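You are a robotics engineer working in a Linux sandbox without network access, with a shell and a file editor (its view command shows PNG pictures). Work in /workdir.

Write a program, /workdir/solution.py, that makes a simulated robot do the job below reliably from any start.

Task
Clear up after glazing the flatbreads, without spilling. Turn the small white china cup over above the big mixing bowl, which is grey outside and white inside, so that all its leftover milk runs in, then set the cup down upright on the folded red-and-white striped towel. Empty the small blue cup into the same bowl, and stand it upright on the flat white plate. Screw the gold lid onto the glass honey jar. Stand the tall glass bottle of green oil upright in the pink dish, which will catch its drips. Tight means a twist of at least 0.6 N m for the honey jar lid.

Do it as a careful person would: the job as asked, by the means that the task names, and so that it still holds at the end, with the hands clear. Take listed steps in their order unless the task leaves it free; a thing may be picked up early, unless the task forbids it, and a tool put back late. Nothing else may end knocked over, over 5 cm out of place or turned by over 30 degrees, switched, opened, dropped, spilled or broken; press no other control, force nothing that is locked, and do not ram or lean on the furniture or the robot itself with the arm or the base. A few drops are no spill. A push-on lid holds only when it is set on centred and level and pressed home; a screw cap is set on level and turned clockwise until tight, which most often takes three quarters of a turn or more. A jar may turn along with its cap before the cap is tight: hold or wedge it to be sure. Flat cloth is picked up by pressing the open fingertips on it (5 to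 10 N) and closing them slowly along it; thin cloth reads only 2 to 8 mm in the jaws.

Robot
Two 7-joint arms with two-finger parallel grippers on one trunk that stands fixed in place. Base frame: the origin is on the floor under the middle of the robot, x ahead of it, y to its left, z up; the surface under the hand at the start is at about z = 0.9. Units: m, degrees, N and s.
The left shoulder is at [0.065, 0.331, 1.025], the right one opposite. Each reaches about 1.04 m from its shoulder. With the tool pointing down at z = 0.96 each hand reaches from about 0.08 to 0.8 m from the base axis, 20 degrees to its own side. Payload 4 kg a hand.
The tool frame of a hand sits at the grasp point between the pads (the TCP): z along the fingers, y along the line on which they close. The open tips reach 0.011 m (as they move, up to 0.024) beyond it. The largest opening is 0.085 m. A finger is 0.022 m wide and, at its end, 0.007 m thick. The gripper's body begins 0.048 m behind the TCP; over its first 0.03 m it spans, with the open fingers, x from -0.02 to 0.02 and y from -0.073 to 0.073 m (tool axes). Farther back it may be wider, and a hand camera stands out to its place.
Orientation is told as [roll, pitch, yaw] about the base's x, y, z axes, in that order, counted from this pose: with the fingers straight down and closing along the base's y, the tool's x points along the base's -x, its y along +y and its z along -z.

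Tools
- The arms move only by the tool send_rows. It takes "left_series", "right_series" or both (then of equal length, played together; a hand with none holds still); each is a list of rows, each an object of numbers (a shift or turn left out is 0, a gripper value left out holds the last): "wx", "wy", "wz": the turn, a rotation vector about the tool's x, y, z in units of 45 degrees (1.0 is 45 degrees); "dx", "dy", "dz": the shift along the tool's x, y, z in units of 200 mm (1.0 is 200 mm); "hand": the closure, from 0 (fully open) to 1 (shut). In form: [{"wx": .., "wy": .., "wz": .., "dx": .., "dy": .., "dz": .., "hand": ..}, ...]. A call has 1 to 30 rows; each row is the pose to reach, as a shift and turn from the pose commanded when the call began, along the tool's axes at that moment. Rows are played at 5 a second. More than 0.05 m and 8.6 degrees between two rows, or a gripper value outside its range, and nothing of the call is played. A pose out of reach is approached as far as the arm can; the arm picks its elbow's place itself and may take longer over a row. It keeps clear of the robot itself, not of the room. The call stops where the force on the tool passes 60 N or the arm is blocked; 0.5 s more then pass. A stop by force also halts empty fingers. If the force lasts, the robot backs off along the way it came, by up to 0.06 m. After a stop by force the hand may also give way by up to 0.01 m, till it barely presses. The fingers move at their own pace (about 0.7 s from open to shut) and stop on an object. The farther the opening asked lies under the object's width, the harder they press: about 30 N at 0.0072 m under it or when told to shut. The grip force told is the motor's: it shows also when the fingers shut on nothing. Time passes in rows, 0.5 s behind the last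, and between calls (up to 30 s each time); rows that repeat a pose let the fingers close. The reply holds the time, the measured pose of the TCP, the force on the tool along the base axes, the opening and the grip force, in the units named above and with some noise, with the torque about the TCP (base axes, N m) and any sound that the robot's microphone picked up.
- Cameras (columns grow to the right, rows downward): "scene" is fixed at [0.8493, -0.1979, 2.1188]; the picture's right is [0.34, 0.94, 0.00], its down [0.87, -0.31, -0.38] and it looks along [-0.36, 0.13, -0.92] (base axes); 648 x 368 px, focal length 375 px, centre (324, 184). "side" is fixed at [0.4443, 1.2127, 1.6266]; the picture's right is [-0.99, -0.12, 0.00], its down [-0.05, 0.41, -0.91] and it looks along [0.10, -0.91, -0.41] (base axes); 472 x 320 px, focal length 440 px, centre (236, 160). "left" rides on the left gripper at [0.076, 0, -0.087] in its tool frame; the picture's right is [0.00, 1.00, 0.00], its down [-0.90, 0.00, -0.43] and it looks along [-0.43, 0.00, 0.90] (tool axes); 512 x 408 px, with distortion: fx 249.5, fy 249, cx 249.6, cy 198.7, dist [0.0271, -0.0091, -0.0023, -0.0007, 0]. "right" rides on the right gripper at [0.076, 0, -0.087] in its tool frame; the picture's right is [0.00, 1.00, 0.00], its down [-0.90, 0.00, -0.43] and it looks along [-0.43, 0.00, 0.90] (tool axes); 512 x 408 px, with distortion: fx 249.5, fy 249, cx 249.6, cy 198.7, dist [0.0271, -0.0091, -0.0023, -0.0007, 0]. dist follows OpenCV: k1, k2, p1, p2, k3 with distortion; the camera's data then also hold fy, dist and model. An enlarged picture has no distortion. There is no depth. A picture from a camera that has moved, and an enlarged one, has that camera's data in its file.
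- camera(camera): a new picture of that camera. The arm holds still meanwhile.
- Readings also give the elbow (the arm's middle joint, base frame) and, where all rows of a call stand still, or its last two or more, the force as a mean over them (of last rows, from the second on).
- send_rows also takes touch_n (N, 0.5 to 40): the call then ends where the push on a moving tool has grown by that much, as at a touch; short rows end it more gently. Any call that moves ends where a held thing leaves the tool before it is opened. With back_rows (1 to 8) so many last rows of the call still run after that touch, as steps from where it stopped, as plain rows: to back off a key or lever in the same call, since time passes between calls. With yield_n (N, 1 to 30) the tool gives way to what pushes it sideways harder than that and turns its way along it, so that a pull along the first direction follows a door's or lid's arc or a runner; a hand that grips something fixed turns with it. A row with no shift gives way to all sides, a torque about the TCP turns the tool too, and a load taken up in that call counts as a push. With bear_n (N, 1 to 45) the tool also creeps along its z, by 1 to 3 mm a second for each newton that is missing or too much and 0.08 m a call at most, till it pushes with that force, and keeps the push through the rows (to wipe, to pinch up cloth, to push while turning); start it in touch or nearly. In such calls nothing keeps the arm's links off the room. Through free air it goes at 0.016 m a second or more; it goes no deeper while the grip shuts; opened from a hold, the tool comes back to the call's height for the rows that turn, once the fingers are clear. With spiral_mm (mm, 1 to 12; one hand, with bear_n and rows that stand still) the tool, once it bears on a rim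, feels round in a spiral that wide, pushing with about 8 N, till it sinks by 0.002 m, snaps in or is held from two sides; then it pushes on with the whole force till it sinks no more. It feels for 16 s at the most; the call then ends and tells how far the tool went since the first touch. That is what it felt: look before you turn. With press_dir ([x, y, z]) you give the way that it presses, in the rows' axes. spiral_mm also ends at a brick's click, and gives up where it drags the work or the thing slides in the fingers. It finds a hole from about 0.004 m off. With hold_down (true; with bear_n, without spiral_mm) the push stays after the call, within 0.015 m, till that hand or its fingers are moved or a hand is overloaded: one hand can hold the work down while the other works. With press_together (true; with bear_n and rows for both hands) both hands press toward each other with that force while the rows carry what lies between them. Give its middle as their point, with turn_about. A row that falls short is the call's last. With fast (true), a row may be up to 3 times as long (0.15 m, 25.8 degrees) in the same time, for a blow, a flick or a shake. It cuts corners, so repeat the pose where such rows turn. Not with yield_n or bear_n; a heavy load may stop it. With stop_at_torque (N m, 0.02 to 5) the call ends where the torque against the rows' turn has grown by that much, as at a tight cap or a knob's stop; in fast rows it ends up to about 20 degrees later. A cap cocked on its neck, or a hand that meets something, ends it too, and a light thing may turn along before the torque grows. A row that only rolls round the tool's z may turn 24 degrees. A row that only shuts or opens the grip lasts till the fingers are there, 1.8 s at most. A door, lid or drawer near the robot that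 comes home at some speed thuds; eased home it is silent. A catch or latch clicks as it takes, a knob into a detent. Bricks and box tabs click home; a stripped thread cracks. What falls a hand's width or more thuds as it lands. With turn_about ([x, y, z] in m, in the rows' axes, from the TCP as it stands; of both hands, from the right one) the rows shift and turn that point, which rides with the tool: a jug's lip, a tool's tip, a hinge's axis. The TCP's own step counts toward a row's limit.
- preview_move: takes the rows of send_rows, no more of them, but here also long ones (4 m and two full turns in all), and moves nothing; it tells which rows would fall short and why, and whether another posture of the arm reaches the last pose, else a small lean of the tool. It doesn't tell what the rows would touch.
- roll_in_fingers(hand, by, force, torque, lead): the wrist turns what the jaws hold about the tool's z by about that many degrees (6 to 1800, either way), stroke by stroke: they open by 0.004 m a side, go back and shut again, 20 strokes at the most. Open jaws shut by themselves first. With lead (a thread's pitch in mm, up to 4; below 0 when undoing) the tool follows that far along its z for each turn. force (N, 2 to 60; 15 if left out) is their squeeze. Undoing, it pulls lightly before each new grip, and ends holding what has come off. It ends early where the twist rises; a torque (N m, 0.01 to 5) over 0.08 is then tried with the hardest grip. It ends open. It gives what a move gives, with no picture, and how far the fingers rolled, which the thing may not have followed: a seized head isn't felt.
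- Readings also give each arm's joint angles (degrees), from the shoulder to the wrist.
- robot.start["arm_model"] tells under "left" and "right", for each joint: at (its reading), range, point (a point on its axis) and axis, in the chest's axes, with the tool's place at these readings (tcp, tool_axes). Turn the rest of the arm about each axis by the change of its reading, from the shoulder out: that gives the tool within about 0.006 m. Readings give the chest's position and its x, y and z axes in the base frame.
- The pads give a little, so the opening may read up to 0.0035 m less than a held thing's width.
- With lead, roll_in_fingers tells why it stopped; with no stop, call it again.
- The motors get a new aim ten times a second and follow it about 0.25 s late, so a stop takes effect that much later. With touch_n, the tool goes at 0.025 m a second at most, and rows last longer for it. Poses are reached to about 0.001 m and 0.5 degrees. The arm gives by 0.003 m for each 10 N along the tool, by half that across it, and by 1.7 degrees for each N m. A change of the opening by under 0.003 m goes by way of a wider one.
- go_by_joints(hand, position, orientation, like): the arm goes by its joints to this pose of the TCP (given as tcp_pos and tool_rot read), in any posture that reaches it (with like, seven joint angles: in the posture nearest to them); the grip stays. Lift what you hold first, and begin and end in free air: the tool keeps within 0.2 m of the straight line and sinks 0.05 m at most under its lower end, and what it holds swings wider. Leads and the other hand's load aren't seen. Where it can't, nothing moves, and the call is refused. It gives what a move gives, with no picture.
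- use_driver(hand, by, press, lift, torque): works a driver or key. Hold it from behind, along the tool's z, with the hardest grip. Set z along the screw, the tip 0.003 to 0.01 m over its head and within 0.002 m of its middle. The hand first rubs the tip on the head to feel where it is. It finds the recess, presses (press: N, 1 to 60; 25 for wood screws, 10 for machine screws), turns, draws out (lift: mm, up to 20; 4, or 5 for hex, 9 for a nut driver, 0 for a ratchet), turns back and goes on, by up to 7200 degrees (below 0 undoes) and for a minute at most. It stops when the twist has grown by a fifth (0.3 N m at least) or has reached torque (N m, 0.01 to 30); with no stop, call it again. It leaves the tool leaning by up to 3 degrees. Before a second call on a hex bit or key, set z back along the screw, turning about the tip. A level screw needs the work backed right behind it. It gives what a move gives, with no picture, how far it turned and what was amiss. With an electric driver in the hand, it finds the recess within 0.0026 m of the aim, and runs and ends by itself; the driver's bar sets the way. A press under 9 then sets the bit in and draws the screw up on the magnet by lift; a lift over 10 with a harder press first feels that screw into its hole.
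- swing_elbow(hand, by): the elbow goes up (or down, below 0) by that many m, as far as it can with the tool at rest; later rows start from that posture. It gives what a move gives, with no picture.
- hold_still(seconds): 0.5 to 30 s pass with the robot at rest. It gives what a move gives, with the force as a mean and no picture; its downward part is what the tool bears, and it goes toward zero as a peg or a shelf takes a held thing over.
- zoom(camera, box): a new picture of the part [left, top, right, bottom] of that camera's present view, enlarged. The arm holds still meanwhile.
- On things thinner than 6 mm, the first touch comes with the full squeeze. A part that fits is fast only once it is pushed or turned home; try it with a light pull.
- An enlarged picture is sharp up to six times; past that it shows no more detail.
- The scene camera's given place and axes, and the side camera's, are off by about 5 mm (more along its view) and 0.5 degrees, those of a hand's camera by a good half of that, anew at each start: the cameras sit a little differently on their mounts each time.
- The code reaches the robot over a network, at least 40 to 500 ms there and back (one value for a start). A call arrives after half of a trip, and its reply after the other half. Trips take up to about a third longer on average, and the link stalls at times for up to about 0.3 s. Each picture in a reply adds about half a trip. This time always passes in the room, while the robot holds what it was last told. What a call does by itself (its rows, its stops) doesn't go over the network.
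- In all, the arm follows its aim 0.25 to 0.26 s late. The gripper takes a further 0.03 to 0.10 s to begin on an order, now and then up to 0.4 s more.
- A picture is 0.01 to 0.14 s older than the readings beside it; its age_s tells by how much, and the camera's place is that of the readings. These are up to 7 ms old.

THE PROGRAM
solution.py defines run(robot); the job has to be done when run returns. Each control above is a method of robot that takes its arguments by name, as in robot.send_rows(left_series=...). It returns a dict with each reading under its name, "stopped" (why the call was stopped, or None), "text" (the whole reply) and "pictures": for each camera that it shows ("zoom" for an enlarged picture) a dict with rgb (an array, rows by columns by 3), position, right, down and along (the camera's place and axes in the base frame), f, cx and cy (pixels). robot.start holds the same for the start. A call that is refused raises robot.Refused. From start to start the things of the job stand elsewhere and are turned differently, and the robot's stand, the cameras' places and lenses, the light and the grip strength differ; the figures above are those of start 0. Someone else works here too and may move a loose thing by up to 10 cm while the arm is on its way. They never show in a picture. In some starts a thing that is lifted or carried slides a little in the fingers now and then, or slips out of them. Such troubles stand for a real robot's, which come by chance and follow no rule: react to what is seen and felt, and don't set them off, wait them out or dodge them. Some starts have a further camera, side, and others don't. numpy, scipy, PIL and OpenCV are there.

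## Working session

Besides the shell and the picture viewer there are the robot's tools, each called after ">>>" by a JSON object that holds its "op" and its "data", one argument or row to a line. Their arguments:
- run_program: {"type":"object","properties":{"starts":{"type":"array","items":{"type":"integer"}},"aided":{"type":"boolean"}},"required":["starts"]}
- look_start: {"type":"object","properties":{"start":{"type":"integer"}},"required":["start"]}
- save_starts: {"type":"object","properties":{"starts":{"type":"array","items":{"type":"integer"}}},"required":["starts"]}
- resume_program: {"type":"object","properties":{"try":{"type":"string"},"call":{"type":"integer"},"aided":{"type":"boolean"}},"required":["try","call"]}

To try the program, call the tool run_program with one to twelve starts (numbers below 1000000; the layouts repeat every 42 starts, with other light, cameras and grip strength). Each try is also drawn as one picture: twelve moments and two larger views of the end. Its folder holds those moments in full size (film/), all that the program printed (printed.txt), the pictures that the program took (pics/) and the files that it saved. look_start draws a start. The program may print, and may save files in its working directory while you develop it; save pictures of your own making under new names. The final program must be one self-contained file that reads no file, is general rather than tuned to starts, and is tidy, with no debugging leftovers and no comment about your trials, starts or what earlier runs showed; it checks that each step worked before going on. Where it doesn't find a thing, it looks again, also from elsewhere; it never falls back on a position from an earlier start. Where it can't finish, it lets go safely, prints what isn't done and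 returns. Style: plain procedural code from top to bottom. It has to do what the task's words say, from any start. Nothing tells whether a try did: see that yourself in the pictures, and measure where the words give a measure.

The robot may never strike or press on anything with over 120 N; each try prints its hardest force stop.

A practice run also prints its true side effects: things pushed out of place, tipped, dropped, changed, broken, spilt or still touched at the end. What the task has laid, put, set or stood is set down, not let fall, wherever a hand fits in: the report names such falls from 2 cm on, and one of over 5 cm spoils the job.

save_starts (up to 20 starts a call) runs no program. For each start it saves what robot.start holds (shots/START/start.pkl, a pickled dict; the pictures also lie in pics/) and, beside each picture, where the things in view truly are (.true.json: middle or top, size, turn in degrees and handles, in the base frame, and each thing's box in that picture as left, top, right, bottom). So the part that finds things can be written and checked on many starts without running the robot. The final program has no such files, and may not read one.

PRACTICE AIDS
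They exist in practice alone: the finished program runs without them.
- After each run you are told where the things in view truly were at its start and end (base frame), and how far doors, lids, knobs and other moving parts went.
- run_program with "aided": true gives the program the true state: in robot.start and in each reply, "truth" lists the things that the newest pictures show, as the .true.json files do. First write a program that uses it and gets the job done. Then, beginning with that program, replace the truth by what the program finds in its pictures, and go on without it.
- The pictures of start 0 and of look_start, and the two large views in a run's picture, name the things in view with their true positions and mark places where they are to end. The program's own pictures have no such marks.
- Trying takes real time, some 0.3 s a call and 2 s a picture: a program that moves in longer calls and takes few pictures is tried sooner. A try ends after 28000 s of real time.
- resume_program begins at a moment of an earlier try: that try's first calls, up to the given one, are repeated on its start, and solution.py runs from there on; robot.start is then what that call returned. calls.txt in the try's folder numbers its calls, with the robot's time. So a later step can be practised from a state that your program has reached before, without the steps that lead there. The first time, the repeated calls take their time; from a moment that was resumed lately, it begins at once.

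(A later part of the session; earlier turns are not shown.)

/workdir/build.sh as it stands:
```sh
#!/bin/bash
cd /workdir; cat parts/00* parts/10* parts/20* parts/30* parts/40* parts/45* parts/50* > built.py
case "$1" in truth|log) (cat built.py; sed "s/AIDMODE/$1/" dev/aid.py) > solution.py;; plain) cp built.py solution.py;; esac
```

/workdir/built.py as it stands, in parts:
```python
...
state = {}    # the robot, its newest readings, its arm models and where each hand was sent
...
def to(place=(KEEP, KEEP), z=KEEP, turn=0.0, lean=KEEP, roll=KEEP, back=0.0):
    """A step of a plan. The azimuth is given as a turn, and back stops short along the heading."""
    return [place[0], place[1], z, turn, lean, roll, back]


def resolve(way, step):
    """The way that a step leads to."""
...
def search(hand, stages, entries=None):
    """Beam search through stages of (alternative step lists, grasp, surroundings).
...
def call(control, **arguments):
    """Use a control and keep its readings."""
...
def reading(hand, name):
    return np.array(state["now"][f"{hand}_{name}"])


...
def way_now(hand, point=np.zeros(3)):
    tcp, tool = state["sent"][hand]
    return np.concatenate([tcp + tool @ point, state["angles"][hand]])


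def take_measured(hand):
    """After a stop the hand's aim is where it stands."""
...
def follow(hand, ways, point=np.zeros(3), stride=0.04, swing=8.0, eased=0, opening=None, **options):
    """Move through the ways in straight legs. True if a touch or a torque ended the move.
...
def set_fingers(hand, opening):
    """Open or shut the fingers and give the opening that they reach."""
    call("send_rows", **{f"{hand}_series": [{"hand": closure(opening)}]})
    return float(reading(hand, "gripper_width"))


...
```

>>> {"op": "run_program", "data": {
  "starts": [200,201,202,203,204,205,206,207,208,209,210,211]
}}

```text
start 200: the program ran to its end; ended at 333 s after 182 calls; force stops 0; side effects: none; picture: runs/031_start200/film.png
truly, at the start (base frame, m): ramekin middle [0.464, 0.167, 0.923], turned -74.0 degrees; stoneware mixing bowl middle [0.66, -0.134, 0.962], turned 180.0 degrees; folded tea towel middle [0.348, -0.037, 0.908], turned -142.0 degrees; ramekin middle [0.652, 0.153, 0.923], turned -143.0 degrees; side plate middle [0.924, 0.046, 0.91], turned -5.0 degrees; honey jar middle [0.57, -0.351, 0.948], turned 5.0 degrees; olive oil bottle middle [0.58, 0.453, 1.096], turned -112.0 degrees; deep dish middle [0.87, 0.286, 0.92], turned 180.0 degrees; honey jar lid middle [0.33, -0.234, 0.907], turned 180.0 degrees; red dough scraper middle [0.397, 0.332, 0.903], turned -177.0 degrees
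truly, at the end (base frame, m): ramekin middle [0.35, -0.038, 0.94], turned -153.0 degrees; stoneware mixing bowl middle [0.66, -0.134, 0.962], turned 180.0 degrees; folded tea towel middle [0.348, -0.037, 0.908], turned -142.0 degrees; ramekin middle [0.92, 0.048, 0.929], turned -115.0 degrees; side plate middle [0.924, 0.046, 0.91], turned -5.0 degrees; honey jar middle [0.571, -0.352, 0.948], turned -25.0 degrees; olive oil bottle middle [0.873, 0.281, 1.101], turned -173.0 degrees; deep dish middle [0.87, 0.286, 0.92], turned 180.0 degrees
The lid took a twist of 0.79 N m.
All done.

start 201: the program ran to its end; ended at 478 s after 234 calls; force stops 0; side effects: spilled 14 ml or g; something was spilt; picture: runs/031_start201/film.png
truly, at the start (base frame, m): ramekin middle [0.317, 0.217, 0.923], turned -83.0 degrees; stoneware mixing bowl middle [0.626, -0.307, 0.962], turned 45.0 degrees; folded tea towel middle [0.303, -0.006, 0.908], turned 3.0 degrees; ramekin middle [0.511, 0.232, 0.923], turned -55.0 degrees; side plate middle [0.882, 0.09, 0.91], turned 84.0 degrees; honey jar middle [0.357, -0.495, 0.948], turned 165.0 degrees; olive oil bottle middle [0.632, 0.432, 1.096], turned 83.0 degrees; deep dish middle [0.945, 0.314, 0.92], turned -76.0 degrees; honey jar lid middle [0.238, -0.2, 0.907], turned 180.0 degrees; red dough scraper middle [0.305, 0.366, 0.903], turned -177.0 degrees
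truly, at the end (base frame, m): ramekin middle [0.307, -0.001, 0.94], turned -53.0 degrees; stoneware mixing bowl middle [0.626, -0.307, 0.962], turned 45.0 degrees; folded tea towel middle [0.303, -0.006, 0.908], turned 3.0 degrees; ramekin middle [0.885, 0.085, 0.929], turned -81.0 degrees; side plate middle [0.882, 0.09, 0.91], turned 84.0 degrees; honey jar middle [0.358, -0.497, 0.948], turned 110.0 degrees; olive oil bottle middle [0.938, 0.306, 1.101], turned 63.0 degrees; deep dish middle [0.944, 0.313, 0.92], turned -78.0 degrees; honey jar lid middle [0.358, -0.497, 0.993], turned -169.0 degrees
Trying to empty the blue cup into the bowl and stand it on the plate: the left hand fell short (stopped in row 14 (left hand): the held thing left the tool; the commanded pose is now the measured one).
The lid took a twist of 0.83 N m.
All done.

start 202: the program ran to its end; ended at 391 s after 180 calls; force stops 0; side effects: none; picture: runs/031_start202/film.png
truly, at the start (base frame, m): ramekin middle [0.329, 0.22, 0.923], turned 34.0 degrees; stoneware mixing bowl middle [0.578, -0.213, 0.962], turned 84.0 degrees; folded tea towel middle [0.306, -0.009, 0.908], turned 100.0 degrees; ramekin middle [0.538, 0.105, 0.923], turned 165.0 degrees; side plate middle [0.859, 0.016, 0.91], turned -9.0 degrees; honey jar middle [0.512, -0.412, 0.948], turned 104.0 degrees; olive oil bottle middle [0.479, 0.433, 1.096], turned -71.0 degrees; deep dish middle [0.64, 0.267, 0.92], turned 84.0 degrees; honey jar lid middle [0.244, -0.2, 0.907], turned 180.0 degrees; red dough scraper middle [0.311, 0.366, 0.903], turned -177.0 degrees
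truly, at the end (base frame, m): ramekin middle [0.301, -0.014, 0.94], turned -17.0 degrees; stoneware mixing bowl middle [0.578, -0.213, 0.962], turned 84.0 degrees; folded tea towel middle [0.306, -0.009, 0.908], turned 100.0 degrees; ramekin middle [0.856, 0.018, 0.929], turned -162.0 degrees; side plate middle [0.859, 0.016, 0.91], turned -9.0 degrees; honey jar middle [0.511, -0.417, 0.948], turned 64.0 degrees; olive oil bottle middle [0.634, 0.259, 1.101], turned -104.0 degrees; deep dish middle [0.64, 0.267, 0.92], turned 84.0 degrees
The lid took a twist of 0.83 N m.
All done.

start 203: the program ran to its end; ended at 451 s after 227 calls; force stops 0; side effects: none; picture: runs/031_start203/film.png
truly, at the start (base frame, m): ramekin middle [0.38, 0.146, 0.923], turned -168.0 degrees; stoneware mixing bowl middle [0.816, -0.265, 0.962], turned 163.0 degrees; folded tea towel middle [0.43, -0.138, 0.908], turned -104.0 degrees; ramekin middle [0.64, 0.023, 0.923], turned 105.0 degrees; side plate middle [0.888, 0.01, 0.91], turned 180.0 degrees; honey jar middle [0.409, -0.432, 0.948], turned 168.0 degrees; olive oil bottle middle [0.592, 0.176, 1.096], turned 170.0 degrees; deep dish middle [0.978, 0.227, 0.92], turned -138.0 degrees; red dough scraper middle [0.414, 0.266, 0.903], turned -177.0 degrees; honey jar lid middle [0.348, -0.3, 0.907], turned 180.0 degrees
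truly, at the end (base frame, m): ramekin middle [0.429, -0.129, 0.94], turned -126.0 degrees; stoneware mixing bowl middle [0.816, -0.265, 0.962], turned 163.0 degrees; folded tea towel middle [0.43, -0.138, 0.908], turned -104.0 degrees; ramekin middle [0.878, 0.0, 0.929], turned 98.0 degrees; side plate middle [0.888, 0.01, 0.91], turned 180.0 degrees; honey jar middle [0.408, -0.431, 0.948], turned 132.0 degrees; olive oil bottle middle [0.976, 0.235, 1.101], turned -145.0 degrees; deep dish middle [0.973, 0.232, 0.92], turned -137.0 degrees; honey jar lid middle [0.408, -0.431, 0.993], turned -76.0 degrees
truly, parts that move: fifth steel cupboard door turns from 0 (shut) to 100 (open) degrees: 0 at the start, 0 to 0 on the way, 0 at the end
The lid took a twist of 0.75 N m.
All done.

start 204: the program ran to its end; ended at 431 s after 217 calls; force stops 0; side effects: none; picture: runs/031_start204/film.png
truly, at the start (base frame, m): ramekin middle [0.26, 0.233, 0.923], turned -179.0 degrees; stoneware mixing bowl middle [0.736, -0.161, 0.962], turned 15.0 degrees; folded tea towel middle [0.289, 0.057, 0.908], turned -8.0 degrees; ramekin middle [0.572, 0.186, 0.923], turned -178.0 degrees; side plate middle [0.782, 0.11, 0.91], turned 180.0 degrees; honey jar middle [0.443, -0.292, 0.948], turned -142.0 degrees; olive oil bottle middle [0.472, 0.404, 1.096], turned -52.0 degrees; deep dish middle [0.925, 0.334, 0.92], turned -159.0 degrees; honey jar lid middle [0.242, -0.2, 0.907], turned 180.0 degrees; red dough scraper middle [0.309, 0.366, 0.903], turned -177.0 degrees
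truly, at the end (base frame, m): ramekin middle [0.297, 0.061, 0.94], turned -139.0 degrees; stoneware mixing bowl middle [0.736, -0.161, 0.962], turned 15.0 degrees; folded tea towel middle [0.289, 0.057, 0.908], turned -8.0 degrees; ramekin middle [0.783, 0.102, 0.929], turned -126.0 degrees; side plate middle [0.782, 0.11, 0.91], turned 180.0 degrees; honey jar middle [0.444, -0.292, 0.948], turned -175.0 degrees; olive oil bottle middle [0.925, 0.337, 1.101], turned -10.0 degrees; deep dish middle [0.926, 0.336, 0.92], turned -155.0 degrees
The lid took a twist of 0.81 N m.
All done.

start 205: the program ran to its end; ended at 381 s after 190 calls; force stops 0; side effects: none; picture: runs/031_start205/film.png
truly, at the start (base frame, m): ramekin middle [0.322, 0.157, 0.923], turned 159.0 degrees; stoneware mixing bowl middle [0.627, -0.244, 0.962], turned 82.0 degrees; folded tea towel middle [0.292, -0.061, 0.908], turned -3.0 degrees; ramekin middle [0.518, 0.063, 0.923], turned 58.0 degrees; side plate middle [0.82, 0.066, 0.91], turned 180.0 degrees; honey jar middle [0.301, -0.5, 0.948], turned 115.0 degrees; olive oil bottle middle [0.519, 0.322, 1.096], turned -162.0 degrees; deep dish middle [0.804, 0.297, 0.92], turned 105.0 degrees; red dough scraper middle [0.347, 0.322, 0.903], turned -177.0 degrees; honey jar lid middle [0.28, -0.244, 0.907], turned 180.0 degrees
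truly, at the end (base frame, m): ramekin middle [0.299, -0.062, 0.94], turned -168.0 degrees; stoneware mixing bowl middle [0.627, -0.244, 0.962], turned 82.0 degrees; folded tea towel middle [0.292, -0.061, 0.908], turned -3.0 degrees; ramekin middle [0.824, 0.06, 0.929], turned 117.0 degrees; side plate middle [0.82, 0.066, 0.91], turned 180.0 degrees; honey jar middle [0.3, -0.498, 0.948], turned 84.0 degrees; olive oil bottle middle [0.81, 0.287, 1.101], turned -162.0 degrees; deep dish middle [0.804, 0.297, 0.92], turned 105.0 degrees; honey jar lid middle [0.3, -0.498, 0.993], turned -151.0 degrees
The lid took a twist of 0.79 N m.
All done.

start 206: the program ran to its end; ended at 333 s after 187 calls; force stops 0; side effects: none; picture: runs/031_start206/film.png
truly, at the start (base frame, m): ramekin middle [0.286, 0.196, 0.923], turned -76.0 degrees; stoneware mixing bowl middle [0.699, -0.239, 0.962], turned -161.0 degrees; folded tea towel middle [0.309, -0.04, 0.908], turned 85.0 degrees; ramekin middle [0.673, 0.151, 0.923], turned -90.0 degrees; side plate middle [0.883, 0.11, 0.91], turned 180.0 degrees; honey jar middle [0.474, -0.455, 0.948], turned -7.0 degrees; olive oil bottle middle [0.611, 0.34, 1.096], turned -168.0 degrees; deep dish middle [0.859, 0.341, 0.92], turned 104.0 degrees; honey jar lid middle [0.343, -0.2, 0.907], turned 180.0 degrees; red dough scraper middle [0.41, 0.366, 0.903], turned -177.0 degrees
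truly, at the end (base frame, m): ramekin middle [0.292, -0.034, 0.94], turned -19.0 degrees; stoneware mixing bowl middle [0.699, -0.239, 0.962], turned -161.0 degrees; folded tea towel middle [0.309, -0.04, 0.908], turned 85.0 degrees; ramekin middle [0.882, 0.106, 0.929], turned -64.0 degrees; side plate middle [0.883, 0.11, 0.91], turned 180.0 degrees; honey jar middle [0.473, -0.455, 0.948], turned -38.0 degrees; olive oil bottle middle [0.862, 0.339, 1.101], turned -153.0 degrees; deep dish middle [0.859, 0.341, 0.92], turned 104.0 degrees; honey jar lid middle [0.473, -0.455, 0.993], turned -170.0 degrees
The lid took a twist of 0.81 N m.
All done.

start 207: the program ran to its end; ended at 451 s after 218 calls; force stops 0; side effects: none; picture: runs/031_start207/film.png
truly, at the start (base frame, m): ramekin middle [0.305, 0.166, 0.923], turned -31.0 degrees; stoneware mixing bowl middle [0.638, -0.325, 0.962], turned -78.0 degrees; folded tea towel middle [0.347, -0.022, 0.908], turned 77.0 degrees; ramekin middle [0.642, 0.105, 0.923], turned -86.0 degrees; side plate middle [0.85, 0.11, 0.91], turned 180.0 degrees; honey jar middle [0.334, -0.397, 0.948], turned -118.0 degrees; olive oil bottle middle [0.642, 0.445, 1.096], turned -139.0 degrees; deep dish middle [1.021, 0.325, 0.92], turned 126.0 degrees; red dough scraper middle [0.377, 0.366, 0.903], turned -177.0 degrees; honey jar lid middle [0.31, -0.2, 0.907], turned 180.0 degrees
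truly, at the end (base frame, m): ramekin middle [0.363, -0.028, 0.94], turned 13.0 degrees; stoneware mixing bowl middle [0.638, -0.325, 0.962], turned -78.0 degrees; folded tea towel middle [0.347, -0.022, 0.908], turned 77.0 degrees; ramekin middle [0.854, 0.108, 0.929], turned -83.0 degrees; side plate middle [0.85, 0.11, 0.91], turned 180.0 degrees; honey jar middle [0.334, -0.4, 0.948], turned -150.0 degrees; olive oil bottle middle [1.026, 0.333, 1.101], turned -109.0 degrees; deep dish middle [1.025, 0.332, 0.92], turned 122.0 degrees; honey jar lid middle [0.334, -0.4, 0.993], turned -172.0 degrees
truly, parts that move: fifth steel cupboard door turns from 0 (shut) to 100 (open) degrees: 0 at the start, 0 to 0 on the way, 0 at the end
The lid took a twist of 0.82 N m.
All done.

start 208: the program ran to its end; ended at 474 s after 251 calls; force stops 0; side effects: none; picture: runs/031_start208/film.png
truly, at the start (base frame, m): ramekin middle [0.376, 0.114, 0.923], turned -82.0 degrees; stoneware mixing bowl middle [0.686, -0.306, 0.962], turned 11.0 degrees; folded tea towel middle [0.371, -0.09, 0.908], turned 83.0 degrees; ramekin middle [0.7, 0.041, 0.923], turned 6.0 degrees; side plate middle [0.881, 0.01, 0.91], turned 180.0 degrees; honey jar middle [0.427, -0.55, 0.948], turned -47.0 degrees; olive oil bottle middle [0.755, 0.218, 1.096], turned 88.0 degrees; deep dish middle [0.989, 0.228, 0.92], turned -157.0 degrees; red dough scraper middle [0.407, 0.266, 0.903], turned -177.0 degrees; honey jar lid middle [0.341, -0.3, 0.907], turned 180.0 degrees
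truly, at the end (base frame, m): ramekin middle [0.369, -0.09, 0.94], turned -37.0 degrees; stoneware mixing bowl middle [0.686, -0.306, 0.962], turned 11.0 degrees; folded tea towel middle [0.371, -0.09, 0.908], turned 83.0 degrees; ramekin middle [0.881, 0.003, 0.929], turned 27.0 degrees; side plate middle [0.881, 0.01, 0.91], turned 180.0 degrees; honey jar middle [0.438, -0.556, 0.948], turned -96.0 degrees; olive oil bottle middle [0.981, 0.224, 1.101], turned 99.0 degrees; deep dish middle [0.987, 0.226, 0.92], turned -162.0 degrees; honey jar lid middle [0.438, -0.556, 0.993], turned 111.0 degrees
truly, parts that move: fifth steel cupboard door turns from 0 (shut) to 100 (open) degrees: 0 at the start, 0 to 0 on the way, 0 at the end
The lid took a twist of 0.80 N m.
All done.

start 209: the program ran to its end; ended at 381 s after 187 calls; force stops 0; side effects: none; picture: runs/031_start209/film.png
truly, at the start (base frame, m): ramekin middle [0.57, 0.165, 0.923], turned 79.0 degrees; stoneware mixing bowl middle [0.691, -0.258, 0.962], turned 46.0 degrees; folded tea towel middle [0.331, -0.09, 0.908], turned -101.0 degrees; ramekin middle [0.701, 0.189, 0.923], turned -43.0 degrees; side plate middle [0.891, 0.06, 0.91], turned 180.0 degrees; honey jar middle [0.327, -0.405, 0.948], turned 48.0 degrees; olive oil bottle middle [0.681, 0.322, 1.096], turned -21.0 degrees; deep dish middle [0.891, 0.27, 0.92], turned 180.0 degrees; honey jar lid middle [0.351, -0.25, 0.907], turned 180.0 degrees; red dough scraper middle [0.418, 0.316, 0.903], turned -177.0 degrees
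truly, at the end (base frame, m): ramekin middle [0.348, -0.084, 0.94], turned 123.0 degrees; stoneware mixing bowl middle [0.691, -0.258, 0.962], turned 46.0 degrees; folded tea towel middle [0.331, -0.09, 0.908], turned -101.0 degrees; ramekin middle [0.877, 0.063, 0.929], turned -42.0 degrees; side plate middle [0.891, 0.06, 0.91], turned 180.0 degrees; honey jar middle [0.328, -0.404, 0.948], turned -14.0 degrees; olive oil bottle middle [0.882, 0.267, 1.101], turned -21.0 degrees; deep dish middle [0.891, 0.27, 0.92], turned 180.0 degrees; honey jar lid middle [0.328, -0.404, 0.993], turned 163.0 degrees
The lid took a twist of 0.78 N m.
All done.

start 210: the program ran to its end; ended at 406 s after 225 calls; force stops 0; side effects: spilled 16 ml or g; something was spilt; picture: runs/031_start210/film.png
truly, at the start (base frame, m): ramekin middle [0.29, 0.182, 0.923], turned 41.0 degrees; stoneware mixing bowl middle [0.689, -0.322, 0.962], turned -94.0 degrees; folded tea towel middle [0.423, -0.208, 0.908], turned -131.0 degrees; ramekin middle [0.488, 0.114, 0.923], turned 132.0 degrees; side plate middle [0.827, 0.042, 0.91], turned -161.0 degrees; honey jar middle [0.42, -0.545, 0.948], turned -129.0 degrees; olive oil bottle middle [0.48, 0.353, 1.096], turned 34.0 degrees; deep dish middle [0.747, 0.284, 0.92], turned -88.0 degrees; red dough scraper middle [0.308, 0.316, 0.903], turned -177.0 degrees; honey jar lid middle [0.241, -0.25, 0.907], turned 180.0 degrees
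truly, at the end (base frame, m): ramekin middle [0.419, -0.205, 0.94], turned 76.0 degrees; stoneware mixing bowl middle [0.689, -0.322, 0.962], turned -94.0 degrees; folded tea towel middle [0.423, -0.208, 0.908], turned -131.0 degrees; ramekin middle [0.83, 0.039, 0.929], turned 178.0 degrees; side plate middle [0.827, 0.042, 0.91], turned -161.0 degrees; honey jar middle [0.421, -0.544, 0.948], turned -178.0 degrees; olive oil bottle middle [0.749, 0.277, 1.101], turned 17.0 degrees; deep dish middle [0.747, 0.284, 0.92], turned -88.0 degrees; honey jar lid middle [0.421, -0.544, 0.993], turned 179.0 degrees
truly, parts that move: fifth steel cupboard door turns from 0 (shut) to 100 (open) degrees: 0 at the start, 0 to 0 on the way, 0 at the end
Trying to empty the blue cup into the bowl and stand it on the plate: the right hand fell short (stopped in row 14 (right hand): the held thing left the tool; the commanded pose is now the measured one).
Trying to empty the blue cup into the bowl and stand it on the plate: the right hand fell short (stopped in row 14 (right hand): the held thing left the tool; the commanded pose is now the measured one).
The lid took a twist of 0.80 N m.
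All done.

start 211: the program ran to its end; ended at 422 s after 197 calls; force stops 0; side effects: none; picture: runs/031_start211/film.png
truly, at the start (base frame, m): ramekin middle [0.286, 0.123, 0.923], turned -86.0 degrees; stoneware mixing bowl middle [0.709, -0.246, 0.962], turned -5.0 degrees; folded tea towel middle [0.318, -0.054, 0.908], turned 60.0 degrees; ramekin middle [0.596, 0.16, 0.923], turned 0.0 degrees; side plate middle [0.854, 0.062, 0.91], turned 70.0 degrees; honey jar middle [0.309, -0.288, 0.948], turned 77.0 degrees; olive oil bottle middle [0.68, 0.369, 1.096], turned -110.0 degrees; deep dish middle [0.865, 0.324, 0.92], turned -176.0 degrees; honey jar lid middle [0.244, -0.2, 0.907], turned 180.0 degrees; red dough scraper middle [0.311, 0.366, 0.903], turned -177.0 degrees
truly, at the end (base frame, m): ramekin middle [0.316, -0.055, 0.94], turned -21.0 degrees; stoneware mixing bowl middle [0.709, -0.246, 0.962], turned -5.0 degrees; folded tea towel middle [0.318, -0.054, 0.908], turned 60.0 degrees; ramekin middle [0.855, 0.058, 0.929], turned -14.0 degrees; side plate middle [0.854, 0.062, 0.91], turned 70.0 degrees; honey jar middle [0.312, -0.287, 0.948], turned 47.0 degrees; olive oil bottle middle [0.85, 0.326, 1.101], turned -127.0 degrees; deep dish middle [0.865, 0.324, 0.92], turned -176.0 degrees; honey jar lid middle [0.312, -0.287, 0.993], turned 11.0 degrees
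The lid took a twist of 0.78 N m.
Trying to stand the oil bottle in the dish: the fingers missed the bottle (opening 0.023 m).
All done.
```

```bash
cd /workdir; for r in 201 210; do echo == $r; cat runs/031_start$r/printed.txt; grep -n "" runs/031_start$r/calls.txt | sed -n '55,112p' | cut -d: -f2- | cut -c1-130; done
```

```text
== 201
Trying to empty the blue cup into the bowl and stand it on the plate: the left hand fell short (stopped in row 14 (left hand): the held thing left the tool; the commanded pose is now the measured one).
The lid took a twist of 0.83 N m.
All done.
55 109.6 s zoom
56 110.4 s zoom
57 110.8 s zoom
58 111.3 s zoom
59 112.1 s zoom
60 112.5 s zoom
61 113.0 s zoom
62 121.4 s go_by_joints
63 124.8 s go_by_joints
64 125.1 s camera
65 127.0 s send_rows
66 129.4 s send_rows
67 130.8 s send_rows
68 134.5 s send_rows
69 135.9 s send_rows
70 137.6 s send_rows
71 139.0 s send_rows
72 140.0 s send_rows
73 142.5 s go_by_joints
74 146.2 s go_by_joints
75 146.5 s zoom
76 147.4 s zoom
77 147.8 s zoom
78 148.2 s zoom
79 158.1 s go_by_joints
80 161.1 s go_by_joints
81 161.3 s camera
82 163.3 s send_rows
83 165.7 s send_rows
84 167.0 s send_rows
85 170.8 s send_rows
86 176.5 s send_rows
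87 176.8 s zoom
88 179.2 s send_rows
89 179.5 s zoom
90 182.5 s hold_still
91 182.7 s camera
92 186.9 s send_rows
93 190.9 s send_rows
94 193.6 s hold_still
95 199.9 s send_rows
96 202.7 s hold_still
97 202.9 s camera
98 207.9 s send_rows
99 208.2 s zoom
100 212.7 s send_rows
101 216.4 s send_rows
102 218.3 s send_rows
103 220.8 s send_rows
104 222.2 s send_rows
105 225.9 s go_by_joints
106 229.6 s go_by_joints
107 229.9 s zoom
108 230.7 s zoom
109 231.1 s zoom
110 231.6 s zoom
111 232.4 s zoom
112 232.9 s zoom
== 210
Trying to empty the blue cup into the bowl and stand it on the plate: the right hand fell short (stopped in row 14 (right hand): the held thing left the tool; the commanded pose is now the measured one).
Trying to empty the blue cup into the bowl and stand it on the plate: the right hand fell short (stopped in row 14 (right hand): the held thing left the tool; the commanded pose is now the measured one).
The lid took a twist of 0.80 N m.
All done.
55 96.7 s go_by_joints
56 96.8 s zoom
57 97.5 s zoom
58 97.6 s zoom
59 97.8 s zoom
60 98.4 s zoom
61 98.6 s zoom
62 98.8 s zoom
63 105.4 s go_by_joints
64 107.7 s go_by_joints
65 109.8 s go_by_joints
66 109.9 s camera
67 111.6 s send_rows
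68 113.8 s send_rows
69 115.0 s send_rows
70 118.5 s send_rows
71 119.7 s send_rows
72 121.2 s send_rows
73 122.6 s send_rows
74 123.4 s send_rows
75 126.3 s go_by_joints
76 128.9 s go_by_joints
77 128.9 s zoom
78 129.7 s zoom
79 129.9 s zoom
80 130.1 s zoom
81 137.0 s go_by_joints
82 139.3 s go_by_joints
83 142.0 s go_by_joints
84 142.1 s camera
85 144.0 s send_rows
86 146.2 s send_rows
87 147.3 s send_rows
88 150.8 s send_rows
89 151.9 s send_rows
90 153.5 s send_rows
91 154.7 s send_rows
92 155.5 s send_rows
93 157.8 s go_by_joints
94 160.4 s go_by_joints
95 163.9 s go_by_joints
96 164.0 s zoom
97 164.7 s zoom
98 164.9 s zoom
99 165.1 s zoom
100 171.9 s go_by_joints
101 174.8 s go_by_joints
102 176.2 s go_by_joints
103 176.2 s camera
104 177.9 s send_rows
105 180.1 s send_rows
106 181.3 s send_rows
107 184.9 s send_rows
108 190.3 s send_rows
109 190.3 s zoom
110 192.7 s send_rows
111 192.8 s zoom
112 195.5 s hold_still
```

View /workdir/runs/031_start210/film.png

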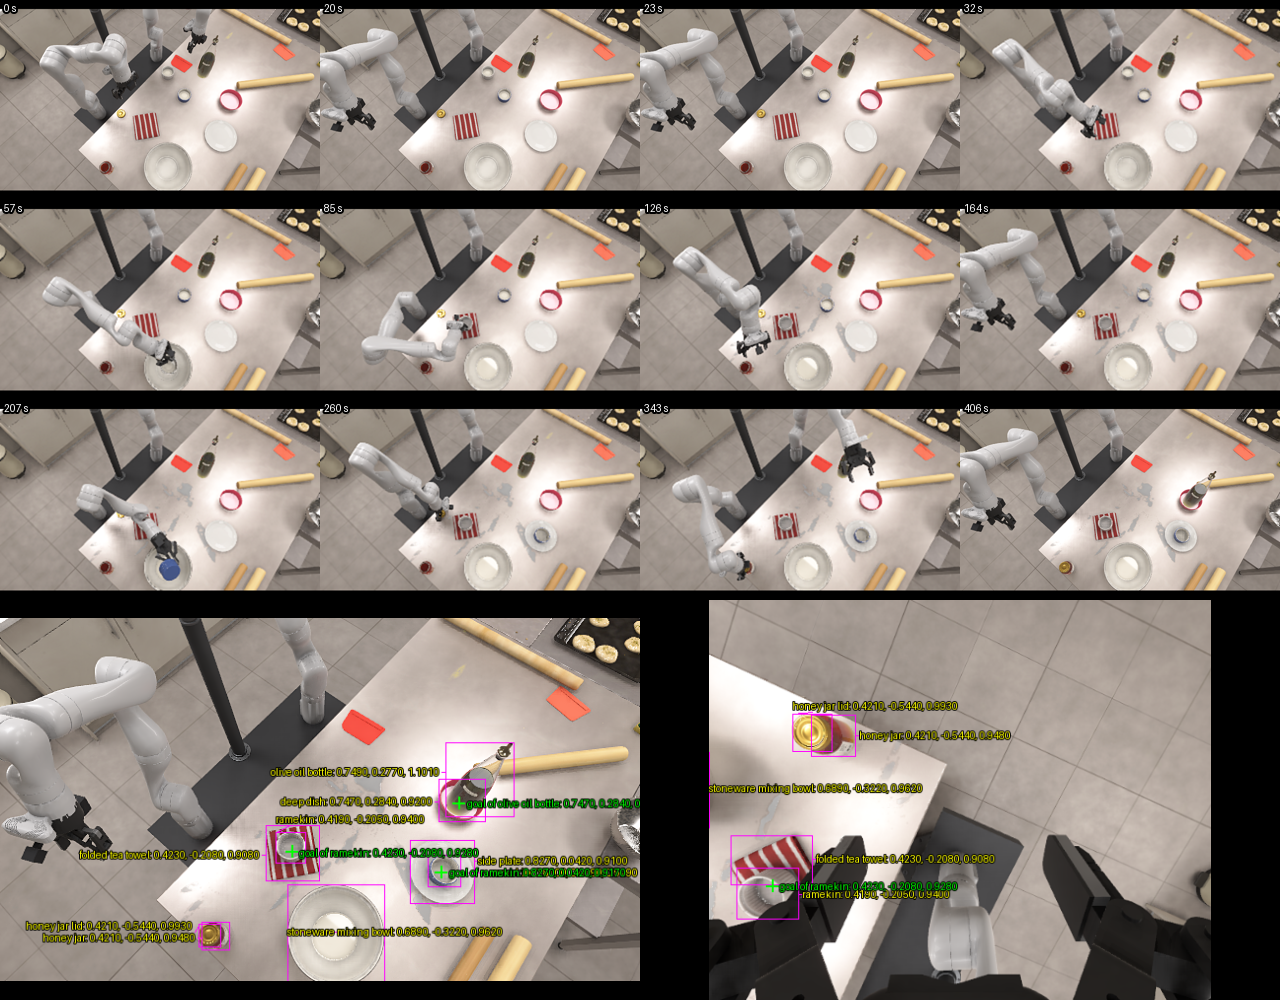

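```bash
cd /workdir; grep -l "left the tool\|slipped out\|slid" runs/*/printed.txt | while read f; do echo "$f: $(grep -h 'left the tool\|slipped out\|slid' $f | sed -E 's/Trying to (empty the [a-z]+ cup|[a-z]+ the [a-z]+)[^:]*:/\1:/; s/; the commanded.*//' | cut -c1-130 | tr '\n' '|')"; done; for r in 022_start141 022_start157 023_start157; do echo == $r; grep -n -B4 -A3 '^!!!!' runs/$r/log.txt | sed -E 's/ q \[[^]]*\]//' | cut -c1-250 | head -24; done
```

```text
runs/010_start2/printed.txt: turn 8 right t 34.8 p [0.2934, -0.4616, 1.0199] r [-0.1, 0.1, -140.2] F [-0.7, 1.8, 0.3] T [-0.06, 0.04, -0.01] w 0.0 gf 30.8 q [6|
runs/011_start26/printed.txt: <run_path>.Trouble: the left hand fell short (stopped in row 8 (left hand): the held thing left the tool|
runs/014_start114/printed.txt: screw the lid: the jar has slipped out.|
runs/014_start94/printed.txt: empty the white cup: the right hand fell short (stopped in row 9 (right hand): the held thing left the tool|
runs/016_start127/printed.txt: empty the blue cup: the right hand fell short (stopped in row 10 (right hand): the held thing left the tool|
runs/022_start141/printed.txt: empty the white cup: the right hand fell short (stopped in row 13 (right hand): the held thing left the tool|
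runs/022_start146/printed.txt: empty the blue cup: the right hand fell short (stopped in row 10 (right hand): the held thing left the tool|
runs/023_start157/printed.txt: empty the blue cup: the left hand fell short (stopped in row 10 (left hand): the held thing left the tool|
runs/031_start201/printed.txt: empty the blue cup: the left hand fell short (stopped in row 14 (left hand): the held thing left the tool|
runs/031_start210/printed.txt: empty the blue cup: the right hand fell short (stopped in row 14 (right hand): the held thing left the tool|empty the blue cup: the right hand fell short (stopped in row 14 (right hand): the held thing left the tool|
== 022_start141
32-32 t50.4 clear_cup/carry_cup r 4 p [0.3256, 0.2281, 0.9794] r [-0.2, 39.9, -90.2] F [0.1, 0.0, -0.3] T [-0.02, 0.04, 0.0] w 0.034 
33-33 t53.6 clear_cup/carry_cup r 8 p [0.3262, 0.2287, 0.9423] r [-0.1, 40.0, -90.2] F [0.0, 0.3, 0.5] T [-0.01, 0.02, 0.0] w 0.034 
34-34 t55.1 grip/set_fingers r 1 p [0.327, 0.2281, 0.9424] r [0.1, 40.0, -90.1] F [-0.7, -0.8, 0.8] T [0.01, -0.1, 0.0] w 0.0098 
35-35 t58.6 clear_cup/carry_cup r 14 p [0.3258, 0.2283, 1.0897] r [-0.1, 40.0, -90.1] F [-1.2, 0.8, 0.0] T [-0.01, -0.05, -0.06] w 0.0 {'stopped': 'stopped in row 13 (right hand): the held thing left the tool; the commanded pose is now the measured o
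36:!!!! Trying to empty the white cup into the bowl and stand it on the towel: the right hand fell short (stopped in row 13 (right hand): the held thing left the tool; the commanded pose is now the measured one).
37-36 t60.9 release/set_fingers r 1 p [0.3248, 0.2282, 1.0894] r [-0.1, 40.0, -90.2] F [0.1, -0.1, -0.2] T [0.02, -0.03, -0.02] w 0.034 
38-37 t62.8 attempt/back_off r 5 p [0.3243, 0.1739, 1.1541] r [0.1, 40.0, -90.1] F [-0.6, 0.3, -0.5] T [-0.01, -0.02, -0.04] w 0.034 
39-38 t64.2 back_off/set_fingers r 1 p [0.3246, 0.1737, 1.154] r [-0.1, 40.0, -90.2] F [0.7, -0.1, 0.8] T [0.03, 0.0, -0.03] w 0.0852 
--
196-   look spot plate sceneZ 193 err [-11.4   5.4] score 0.81 off 12
197-   look spot blue cup sceneZ 194 err [-9.3  2.8] score 0.85 off 10
198-   look spot bottle sceneZ 195 err [-9.   7.9] score 0.85 off 12
199-   look spot dish sceneZ 196 err [-9.4 -3.1] score 0.86 off 10
200:!!!! All done.
201:!!!! blueness {'bottle': np.float32(0.049), 'dish': np.float32(0.043), 'bowl': np.float32(0.083), 'towel': np.float32(0.024), 'plate': np.float32(0.215), 'jar': np.float32(0.253), 'lid': np.float32(0.03), 'blue cup': np.float32(0.421), 'white cup
== 022_start157
175-   look spot plate sceneZ 175 err [3.5 1.9] score 0.77 off 3
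176-   look spot blue cup sceneZ 176 err [3.6 0.4] score 0.86 off 2
177-   look spot bottle sceneZ 177 err [3.1 4.6] score 0.93 off 5
178-   look spot dish sceneZ 178 err [ 5.8 -5.4] score 0.85 off 8
179:!!!! All done.
180:!!!! blueness {'bottle': np.float32(0.049), 'dish': np.float32(0.04), 'bowl': np.float32(0.078), 'towel': np.float32(0.055), 'plate': np.float32(0.19), 'jar': np.float32(0.049), 'lid': np.float32(0.093), 'white cup': np.float32(0.056), 'blue cup'
== 023_start157
66-64 t114.9 clear_cup/carry_cup l 4 p [0.5432, 0.2102, 0.9799] r [0.1, 39.8, 135.1] F [1.0, 0.1, -0.1] T [-0.01, 0.01, 0.0] w 0.0343 
67-65 t117.1 clear_cup/carry_cup l 8 p [0.5435, 0.211, 0.9425] r [0.0, 39.8, 135.1] F [-0.5, 0.3, 0.3] T [0.02, -0.03, 0.05] w 0.0343 
68-66 t118.3 grip/set_fingers l 1 p [0.5434, 0.2111, 0.9432] r [-0.5, 39.7, 134.8] F [0.1, 1.5, 0.2] T [0.18, -0.16, 0.01] w 0.0097 
69-67 t120.9 clear_cup/carry_cup l 14 p [0.5441, 0.2107, 0.9975] r [-0.3, 40.1, 134.9] F [-0.4, -0.8, 1.8] T [0.11, -0.02, 0.06] w 0.0 {'stopped': 'stopped in row 10 (left hand): the held thing left the tool; the commanded pose is now the measured on
70:!!!! Trying to empty the blue cup into the bowl and stand it on the plate: the left hand fell short (stopped in row 10 (left hand): the held thing left the tool; the commanded pose is now the measured one).
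71-68 t122.1 release/set_fingers l 1 p [0.5434, 0.211, 0.9948] r [0.0, 39.9, 135.2] F [0.3, -0.1, 0.4] T [-0.03, -0.04, -0.03] w 0.0343 
72-69 t123.8 attempt/back_off l 5 p [0.5056, 0.2507, 1.0606] r [-0.1, 39.9, 135.2] F [0.1, 0.3, -0.4] T [0.02, -0.03, 0.0] w 0.0343 
73-70 t125.4 back_off/set_fingers l 1 p [0.5058, 0.2503, 1.0606] r [0.0, 39.9, 135.2] F [0.0, -1.1, 0.0] T [0.03, 0.0, 0.02] w 0.0854 
--
197-   look spot plate sceneZ 191 err [2.6 1.7] score 0.80 off 4
198-   look spot blue cup sceneZ 192 err [3.7 0.5] score 0.87 off 3
199-   look spot bottle sceneZ 193 err [3.6 5.1] score 0.93 off 6
200-   look spot dish sceneZ 194 err [ 5.7 -5.4] score 0.84 off 8
201:!!!! All done.
202:!!!! blueness {'bottle': np.float32(0.05), 'dish': np.float32(0.054), 'bowl': np.float32(0.095), 'towel': np.float32(0.062), 'plate': np.float32(0.196), 'jar': np.float32(0.05), 'lid': np.float32(0.09), 'white cup': np.float32(0.056), 'blue cup':
```

```bash
cd /workdir; python3 - <<'EOF'
import re,glob
for run in sorted(glob.glob('runs/02[23]*')):
    L=open(run+'/log.txt').read().split('\n'); out=[]; cur=None
    for i,l in enumerate(L):
        if '== ENTER' in l:
            cur='cup' in l
            if cur: out.append('| %s %s'%(l.split()[2],l.split()[4][0]))
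        if cur and 'milk' in l and l.startswith('   milk'): out.append('m'+l.split()[1])
        m=re.search(r' w ([\d.]+)',l)
        if cur and m and float(m[1])<0.02:
            w='%.1f'%(float(m[1])*1000)
            if not out or out[-1]!=w: out.append(w)
    print(run[4:],' '.join(out)[:230])
EOF
```

```text
/022_start141 | white r 9.8 0.0 | white r 10.0 9.6 9.0 8.2 | blue r 9.6 9.3 8.6 7.9
/022_start145 | white r 9.8 9.2 | blue r 9.8 9.5 9.2
/022_start146 | white r 10.1 9.8 9.3 | blue r 9.4 0.0 | blue r 9.5 9.0
/022_start147 | white l 10.3 9.4 8.9 8.4 | blue l 9.6 9.2
/022_start152 | white r 10.4 9.9 9.6 10.1 | blue l 9.8 9.5
/022_start154 | white l 9.7 9.5 | blue l 10.0 9.8 8.9 9.4
/022_start155 | white r 9.6 4.6 | blue r 9.6 9.3 8.8 8.6 8.1
/022_start157 | white l 9.9 9.4 8.7 9.4 | blue l 9.7 8.8 8.7 8.1
/022_start160 | white l 9.8 9.4 8.8 | blue l 10.2 9.0 8.3
/022_start5023 | white r 10.0 9.8 9.1 9.7 | blue r 9.7 9.0
/022_start5040 | white r 9.7 8.9 | blue r 9.6
/022_start5063 | white r 9.9 9.4 8.8 | blue r 10.0 9.9 8.5
/023_start150 | white r 9.6 9.1 m2.24 9.1 m1.98 9.1 | blue r 9.5 9.3 m2.17 9.3 m1.79 9.3
/023_start157 | white l 9.8 9.7 m2.29 9.2 9.1 m1.75 9.1 | blue l 9.7 0.0 | blue l 9.7 8.7 8.4 m2.21 8.4 m2.08 8.4 7.9 8.5
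/023_start158 | white l 9.6 8.8 m2.32 8.8 m2.10 8.8 | blue l 9.9 9.5 m2.36 9.5 9.0 m1.95 8.4
/023_start160 | white l 9.4 9.1 m2.39 9.1 m1.89 9.1 | blue l 9.7 9.3 m2.27 9.3 m1.88 9.0
/023_start161 | white r 9.6 m2.18 9.6 m1.83 9.6 | blue r 9.5 9.0 m2.18 9.0 m2.04 9.0
/023_start162 | white r 9.9 9.6 m2.24 9.6 m1.92 9.6 | blue r 9.5 9.2 m2.30 9.2 m1.85 9.2
/023_start163 | white r 9.6 9.5 m2.40 9.5 m1.87 9.5 | blue l 10.0 9.9 m2.47 9.9 m1.83 9.9
/023_start164 | white r 9.6 m2.28 9.6 8.5 m2.06 8.5 | blue l 9.5 9.3 8.8 m2.28 8.7 m1.83 8.7 8.0 8.4
/023_start165 | white r 9.5 9.4 m2.28 9.4 m2.11 9.4 | blue r 9.5 m2.28 9.5 m1.91 9.5
/023_start167 | white l 9.7 9.9 m2.23 9.9 m1.90 9.9 | blue l 9.7 9.3 m2.36 9.3 9.7 9.3 m1.88 9.3 9.6
/023_start172 | white l 10.2 9.5 m2.42 9.5 m1.89 9.5 | blue l 9.4 9.2 m2.40 9.2 m2.01 9.2
/023_start180 | white l 9.7 9.2 m2.16 9.2 9.6 9.2 m1.75 9.2 | blue r 9.5 9.2 m2.26 9.2 m1.83 9.2
```

```bash
cd /workdir; cp solution.py /workdir/solution_031.py; cat built.py > solution.py; cat >> solution.py <<'EOF'

def run(robot):
    hand='right' if robot.start['right_gripper_width']<0.05 else 'left'
    state.update(robot=robot,now=robot.start,sent={},angles={hand:np.array([robot.start[hand+'_tool_rot'][2]+180,40.,0.])},held={}); take_measured(hand)
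    def show(w): print(w, reading(hand,'tcp_pos'), 'F', reading(hand,'contact_force'), 'T', reading(hand,'ft_torque'), 'w', reading(hand,'gripper_width'), 't', state['now']['time'], state['now'].get('stopped'), [ (k,v) for k,v in state['now'].items() if 'sound' in k or 'hear' in k])
    show('start'); print(state['angles'])
    print(follow(hand, resolve(way_now(hand), to(z=0.943-0.008)), stride=0.005, touch_n=6)); show('down')
    set_fingers(hand,0); show('grip')
    call('camera',camera=hand)
    w=way_now(hand)
    try: follow(hand,[resolve(w,to(z=w[2]+0.03)),resolve(w,to(z=w[2]+0.164))],stride=0.03,eased=5)
    except Trouble as e: print(e)
    show('lift'); call('camera',camera=hand)
    call('hold_still',seconds=2); show('hold'); call('camera',camera=hand)
EOF
```

```text
(no output)
```

>>> {"op": "resume_program", "data": {
  "try": "031_start210",
  "call": 67
}}

```text
start 210: the program ran to its end; ended at 122 s after 7 calls; force stops 0; side effects: spilled 14 ml or g; something was spilt; picture: runs/032_start210/film.png
truly, at the start (base frame, m): ramekin middle [0.29, 0.182, 0.923], turned 41.0 degrees; stoneware mixing bowl middle [0.689, -0.322, 0.962], turned -94.0 degrees; folded tea towel middle [0.423, -0.208, 0.908], turned -131.0 degrees; ramekin middle [0.488, 0.114, 0.923], turned 132.0 degrees; side plate middle [0.827, 0.042, 0.91], turned -161.0 degrees; honey jar middle [0.42, -0.545, 0.948], turned -129.0 degrees; olive oil bottle middle [0.48, 0.353, 1.096], turned 34.0 degrees; deep dish middle [0.747, 0.284, 0.92], turned -88.0 degrees; red dough scraper middle [0.308, 0.316, 0.903], turned -177.0 degrees; honey jar lid middle [0.241, -0.25, 0.907], turned 180.0 degrees
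truly, at the end (base frame, m): ramekin middle [0.419, -0.205, 0.94], turned 76.0 degrees; stoneware mixing bowl middle [0.689, -0.322, 0.962], turned -94.0 degrees; folded tea towel middle [0.423, -0.208, 0.908], turned -131.0 degrees; ramekin middle [0.55, 0.089, 0.923], turned 128.0 degrees; side plate middle [0.827, 0.042, 0.91], turned -161.0 degrees; honey jar middle [0.42, -0.545, 0.948], turned -129.0 degrees; olive oil bottle middle [0.48, 0.353, 1.096], turned 34.0 degrees; deep dish middle [0.747, 0.284, 0.92], turned -88.0 degrees; red dough scraper middle [0.308, 0.316, 0.903], turned -177.0 degrees
start [0.5009 0.0752 0.9803] F [-0.3  0.  -0.2] T [-0.01 -0.01 -0.05] w 0.0346 t 111.6 None []
{'right': array([29.74497691, 40.000104  , -0.11845837])}
False
down [0.5018 0.0753 0.9355] F [0.8 0.4 1. ] T [-0.01  0.03 -0.02] w 0.0346 t 114.2 None []
grip [0.5002 0.0768 0.9373] F [-0.5  0.7  4.2] T [ 0.2   0.3  -0.01] w 0.0124 t 115.4 None []
the right hand fell short (stopped in row 14 (right hand): the held thing left the tool; the commanded pose is now the measured one)
lift [0.5015 0.0744 1.0952] F [-0.2  0.1  0.4] T [ 0.03  0.03 -0.01] w 0.0001 t 118.9 stopped in row 14 (right hand): the held thing left the tool; the commanded pose is now the measured one []
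hold [0.5015 0.0741 1.0952] F [-0.2 -0.8 -0.7] T [ 0.02 -0.04  0.01] w 0.0001 t 121.6 None []
```

```bash
cd /workdir; ./build.sh plain; cmp solution.py solution_031.py && rm solution_031.py; python3 - <<'EOF'
import cv2,numpy as np,glob
print(sorted(glob.glob('/workdir/runs/031_start200/film/*')))
ims=[]
for s in range(200,212):
    im=cv2.imread(f'/workdir/runs/031_start{s}/film.png')
    t=im[400:600,960:1280]
    f=sorted(glob.glob(f'/workdir/runs/031_start{s}/film/*'))
    last=[x for x in f if 'scene' in x] or f
    t=cv2.resize(cv2.imread(last[-1]),(492,280),interpolation=cv2.INTER_AREA)
    cv2.putText(t,str(s),(5,20),0,0.7,(0,255,255),2); ims.append(t)
cv2.imwrite('/workdir/v/ends.png',np.vstack([np.hstack(ims[i:i+3]) for i in range(0,12,3)]))
EOF
tail -n 62 runs/031_start211/calls.txt | tr '\n' ';'; ls runs/031_start211/pics | grep -E "left|right" | grep png | tr '\n' ' '
```

```text
['/workdir/runs/031_start200/film/00_0s.png', '/workdir/runs/031_start200/film/01_17s.png', '/workdir/runs/031_start200/film/02_20s.png', '/workdir/runs/031_start200/film/03_22s.png', '/workdir/runs/031_start200/film/04_53s.png', '/workdir/runs/031_start200/film/05_82s.png', '/workdir/runs/031_start200/film/06_104s.png', '/workdir/runs/031_start200/film/07_139s.png', '/workdir/runs/031_start200/film/08_176s.png', '/workdir/runs/031_start200/film/09_220s.png', '/workdir/runs/031_start200/film/10_275s.png', '/workdir/runs/031_start200/film/11_333s.png']
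136 289.1 s send_rows;137 290.4 s hold_still;138 291.5 s send_rows;139 292.8 s hold_still;140 293.8 s send_rows;141 295.1 s hold_still;142 296.1 s send_rows;143 297.4 s hold_still;144 298.5 s send_rows;145 299.8 s hold_still;146 301.2 s send_rows;147 305.6 s send_rows;148 308.9 s go_by_joints;149 313.4 s go_by_joints;150 314.8 s send_rows;151 316.7 s send_rows;152 324.0 s go_by_joints;153 324.3 s zoom;154 325.3 s zoom;155 330.2 s go_by_joints;156 334.1 s go_by_joints;157 335.1 s send_rows;158 335.5 s camera;159 337.8 s send_rows;160 341.5 s send_rows;161 343.2 s send_rows;162 344.7 s send_rows;163 346.5 s send_rows;164 347.9 s send_rows;165 348.9 s send_rows;166 353.9 s go_by_joints;167 357.9 s go_by_joints;168 358.2 s zoom;169 359.2 s zoom;170 364.6 s go_by_joints;171 367.9 s go_by_joints;172 368.9 s send_rows;173 369.3 s camera;174 372.5 s send_rows;175 376.1 s send_rows;176 378.5 s send_rows;177 382.5 s send_rows;178 382.8 s zoom;179 390.7 s send_rows;180 391.0 s zoom;181 393.2 s send_rows;182 398.2 s send_rows;183 400.4 s send_rows;184 402.6 s send_rows;185 407.9 s go_by_joints;186 411.9 s go_by_joints;187 414.8 s go_by_joints;188 415.1 s zoom;189 416.2 s zoom;190 416.7 s zoom;191 417.8 s zoom;192 418.3 s zoom;193 418.9 s zoom;194 420.0 s zoom;195 420.5 s zoom;196 421.1 s zoom;197 422.2 s zoom;000_left.png 000_right.png 031_right.png 045_right.png 053_right.png 077_right.png 090_right.png 098_right.png 119_right.png 121_right.png 122_right.png 126_right.png 136_right.png 138_right.png 139_right.png 188_left.png 205_left.png 
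```

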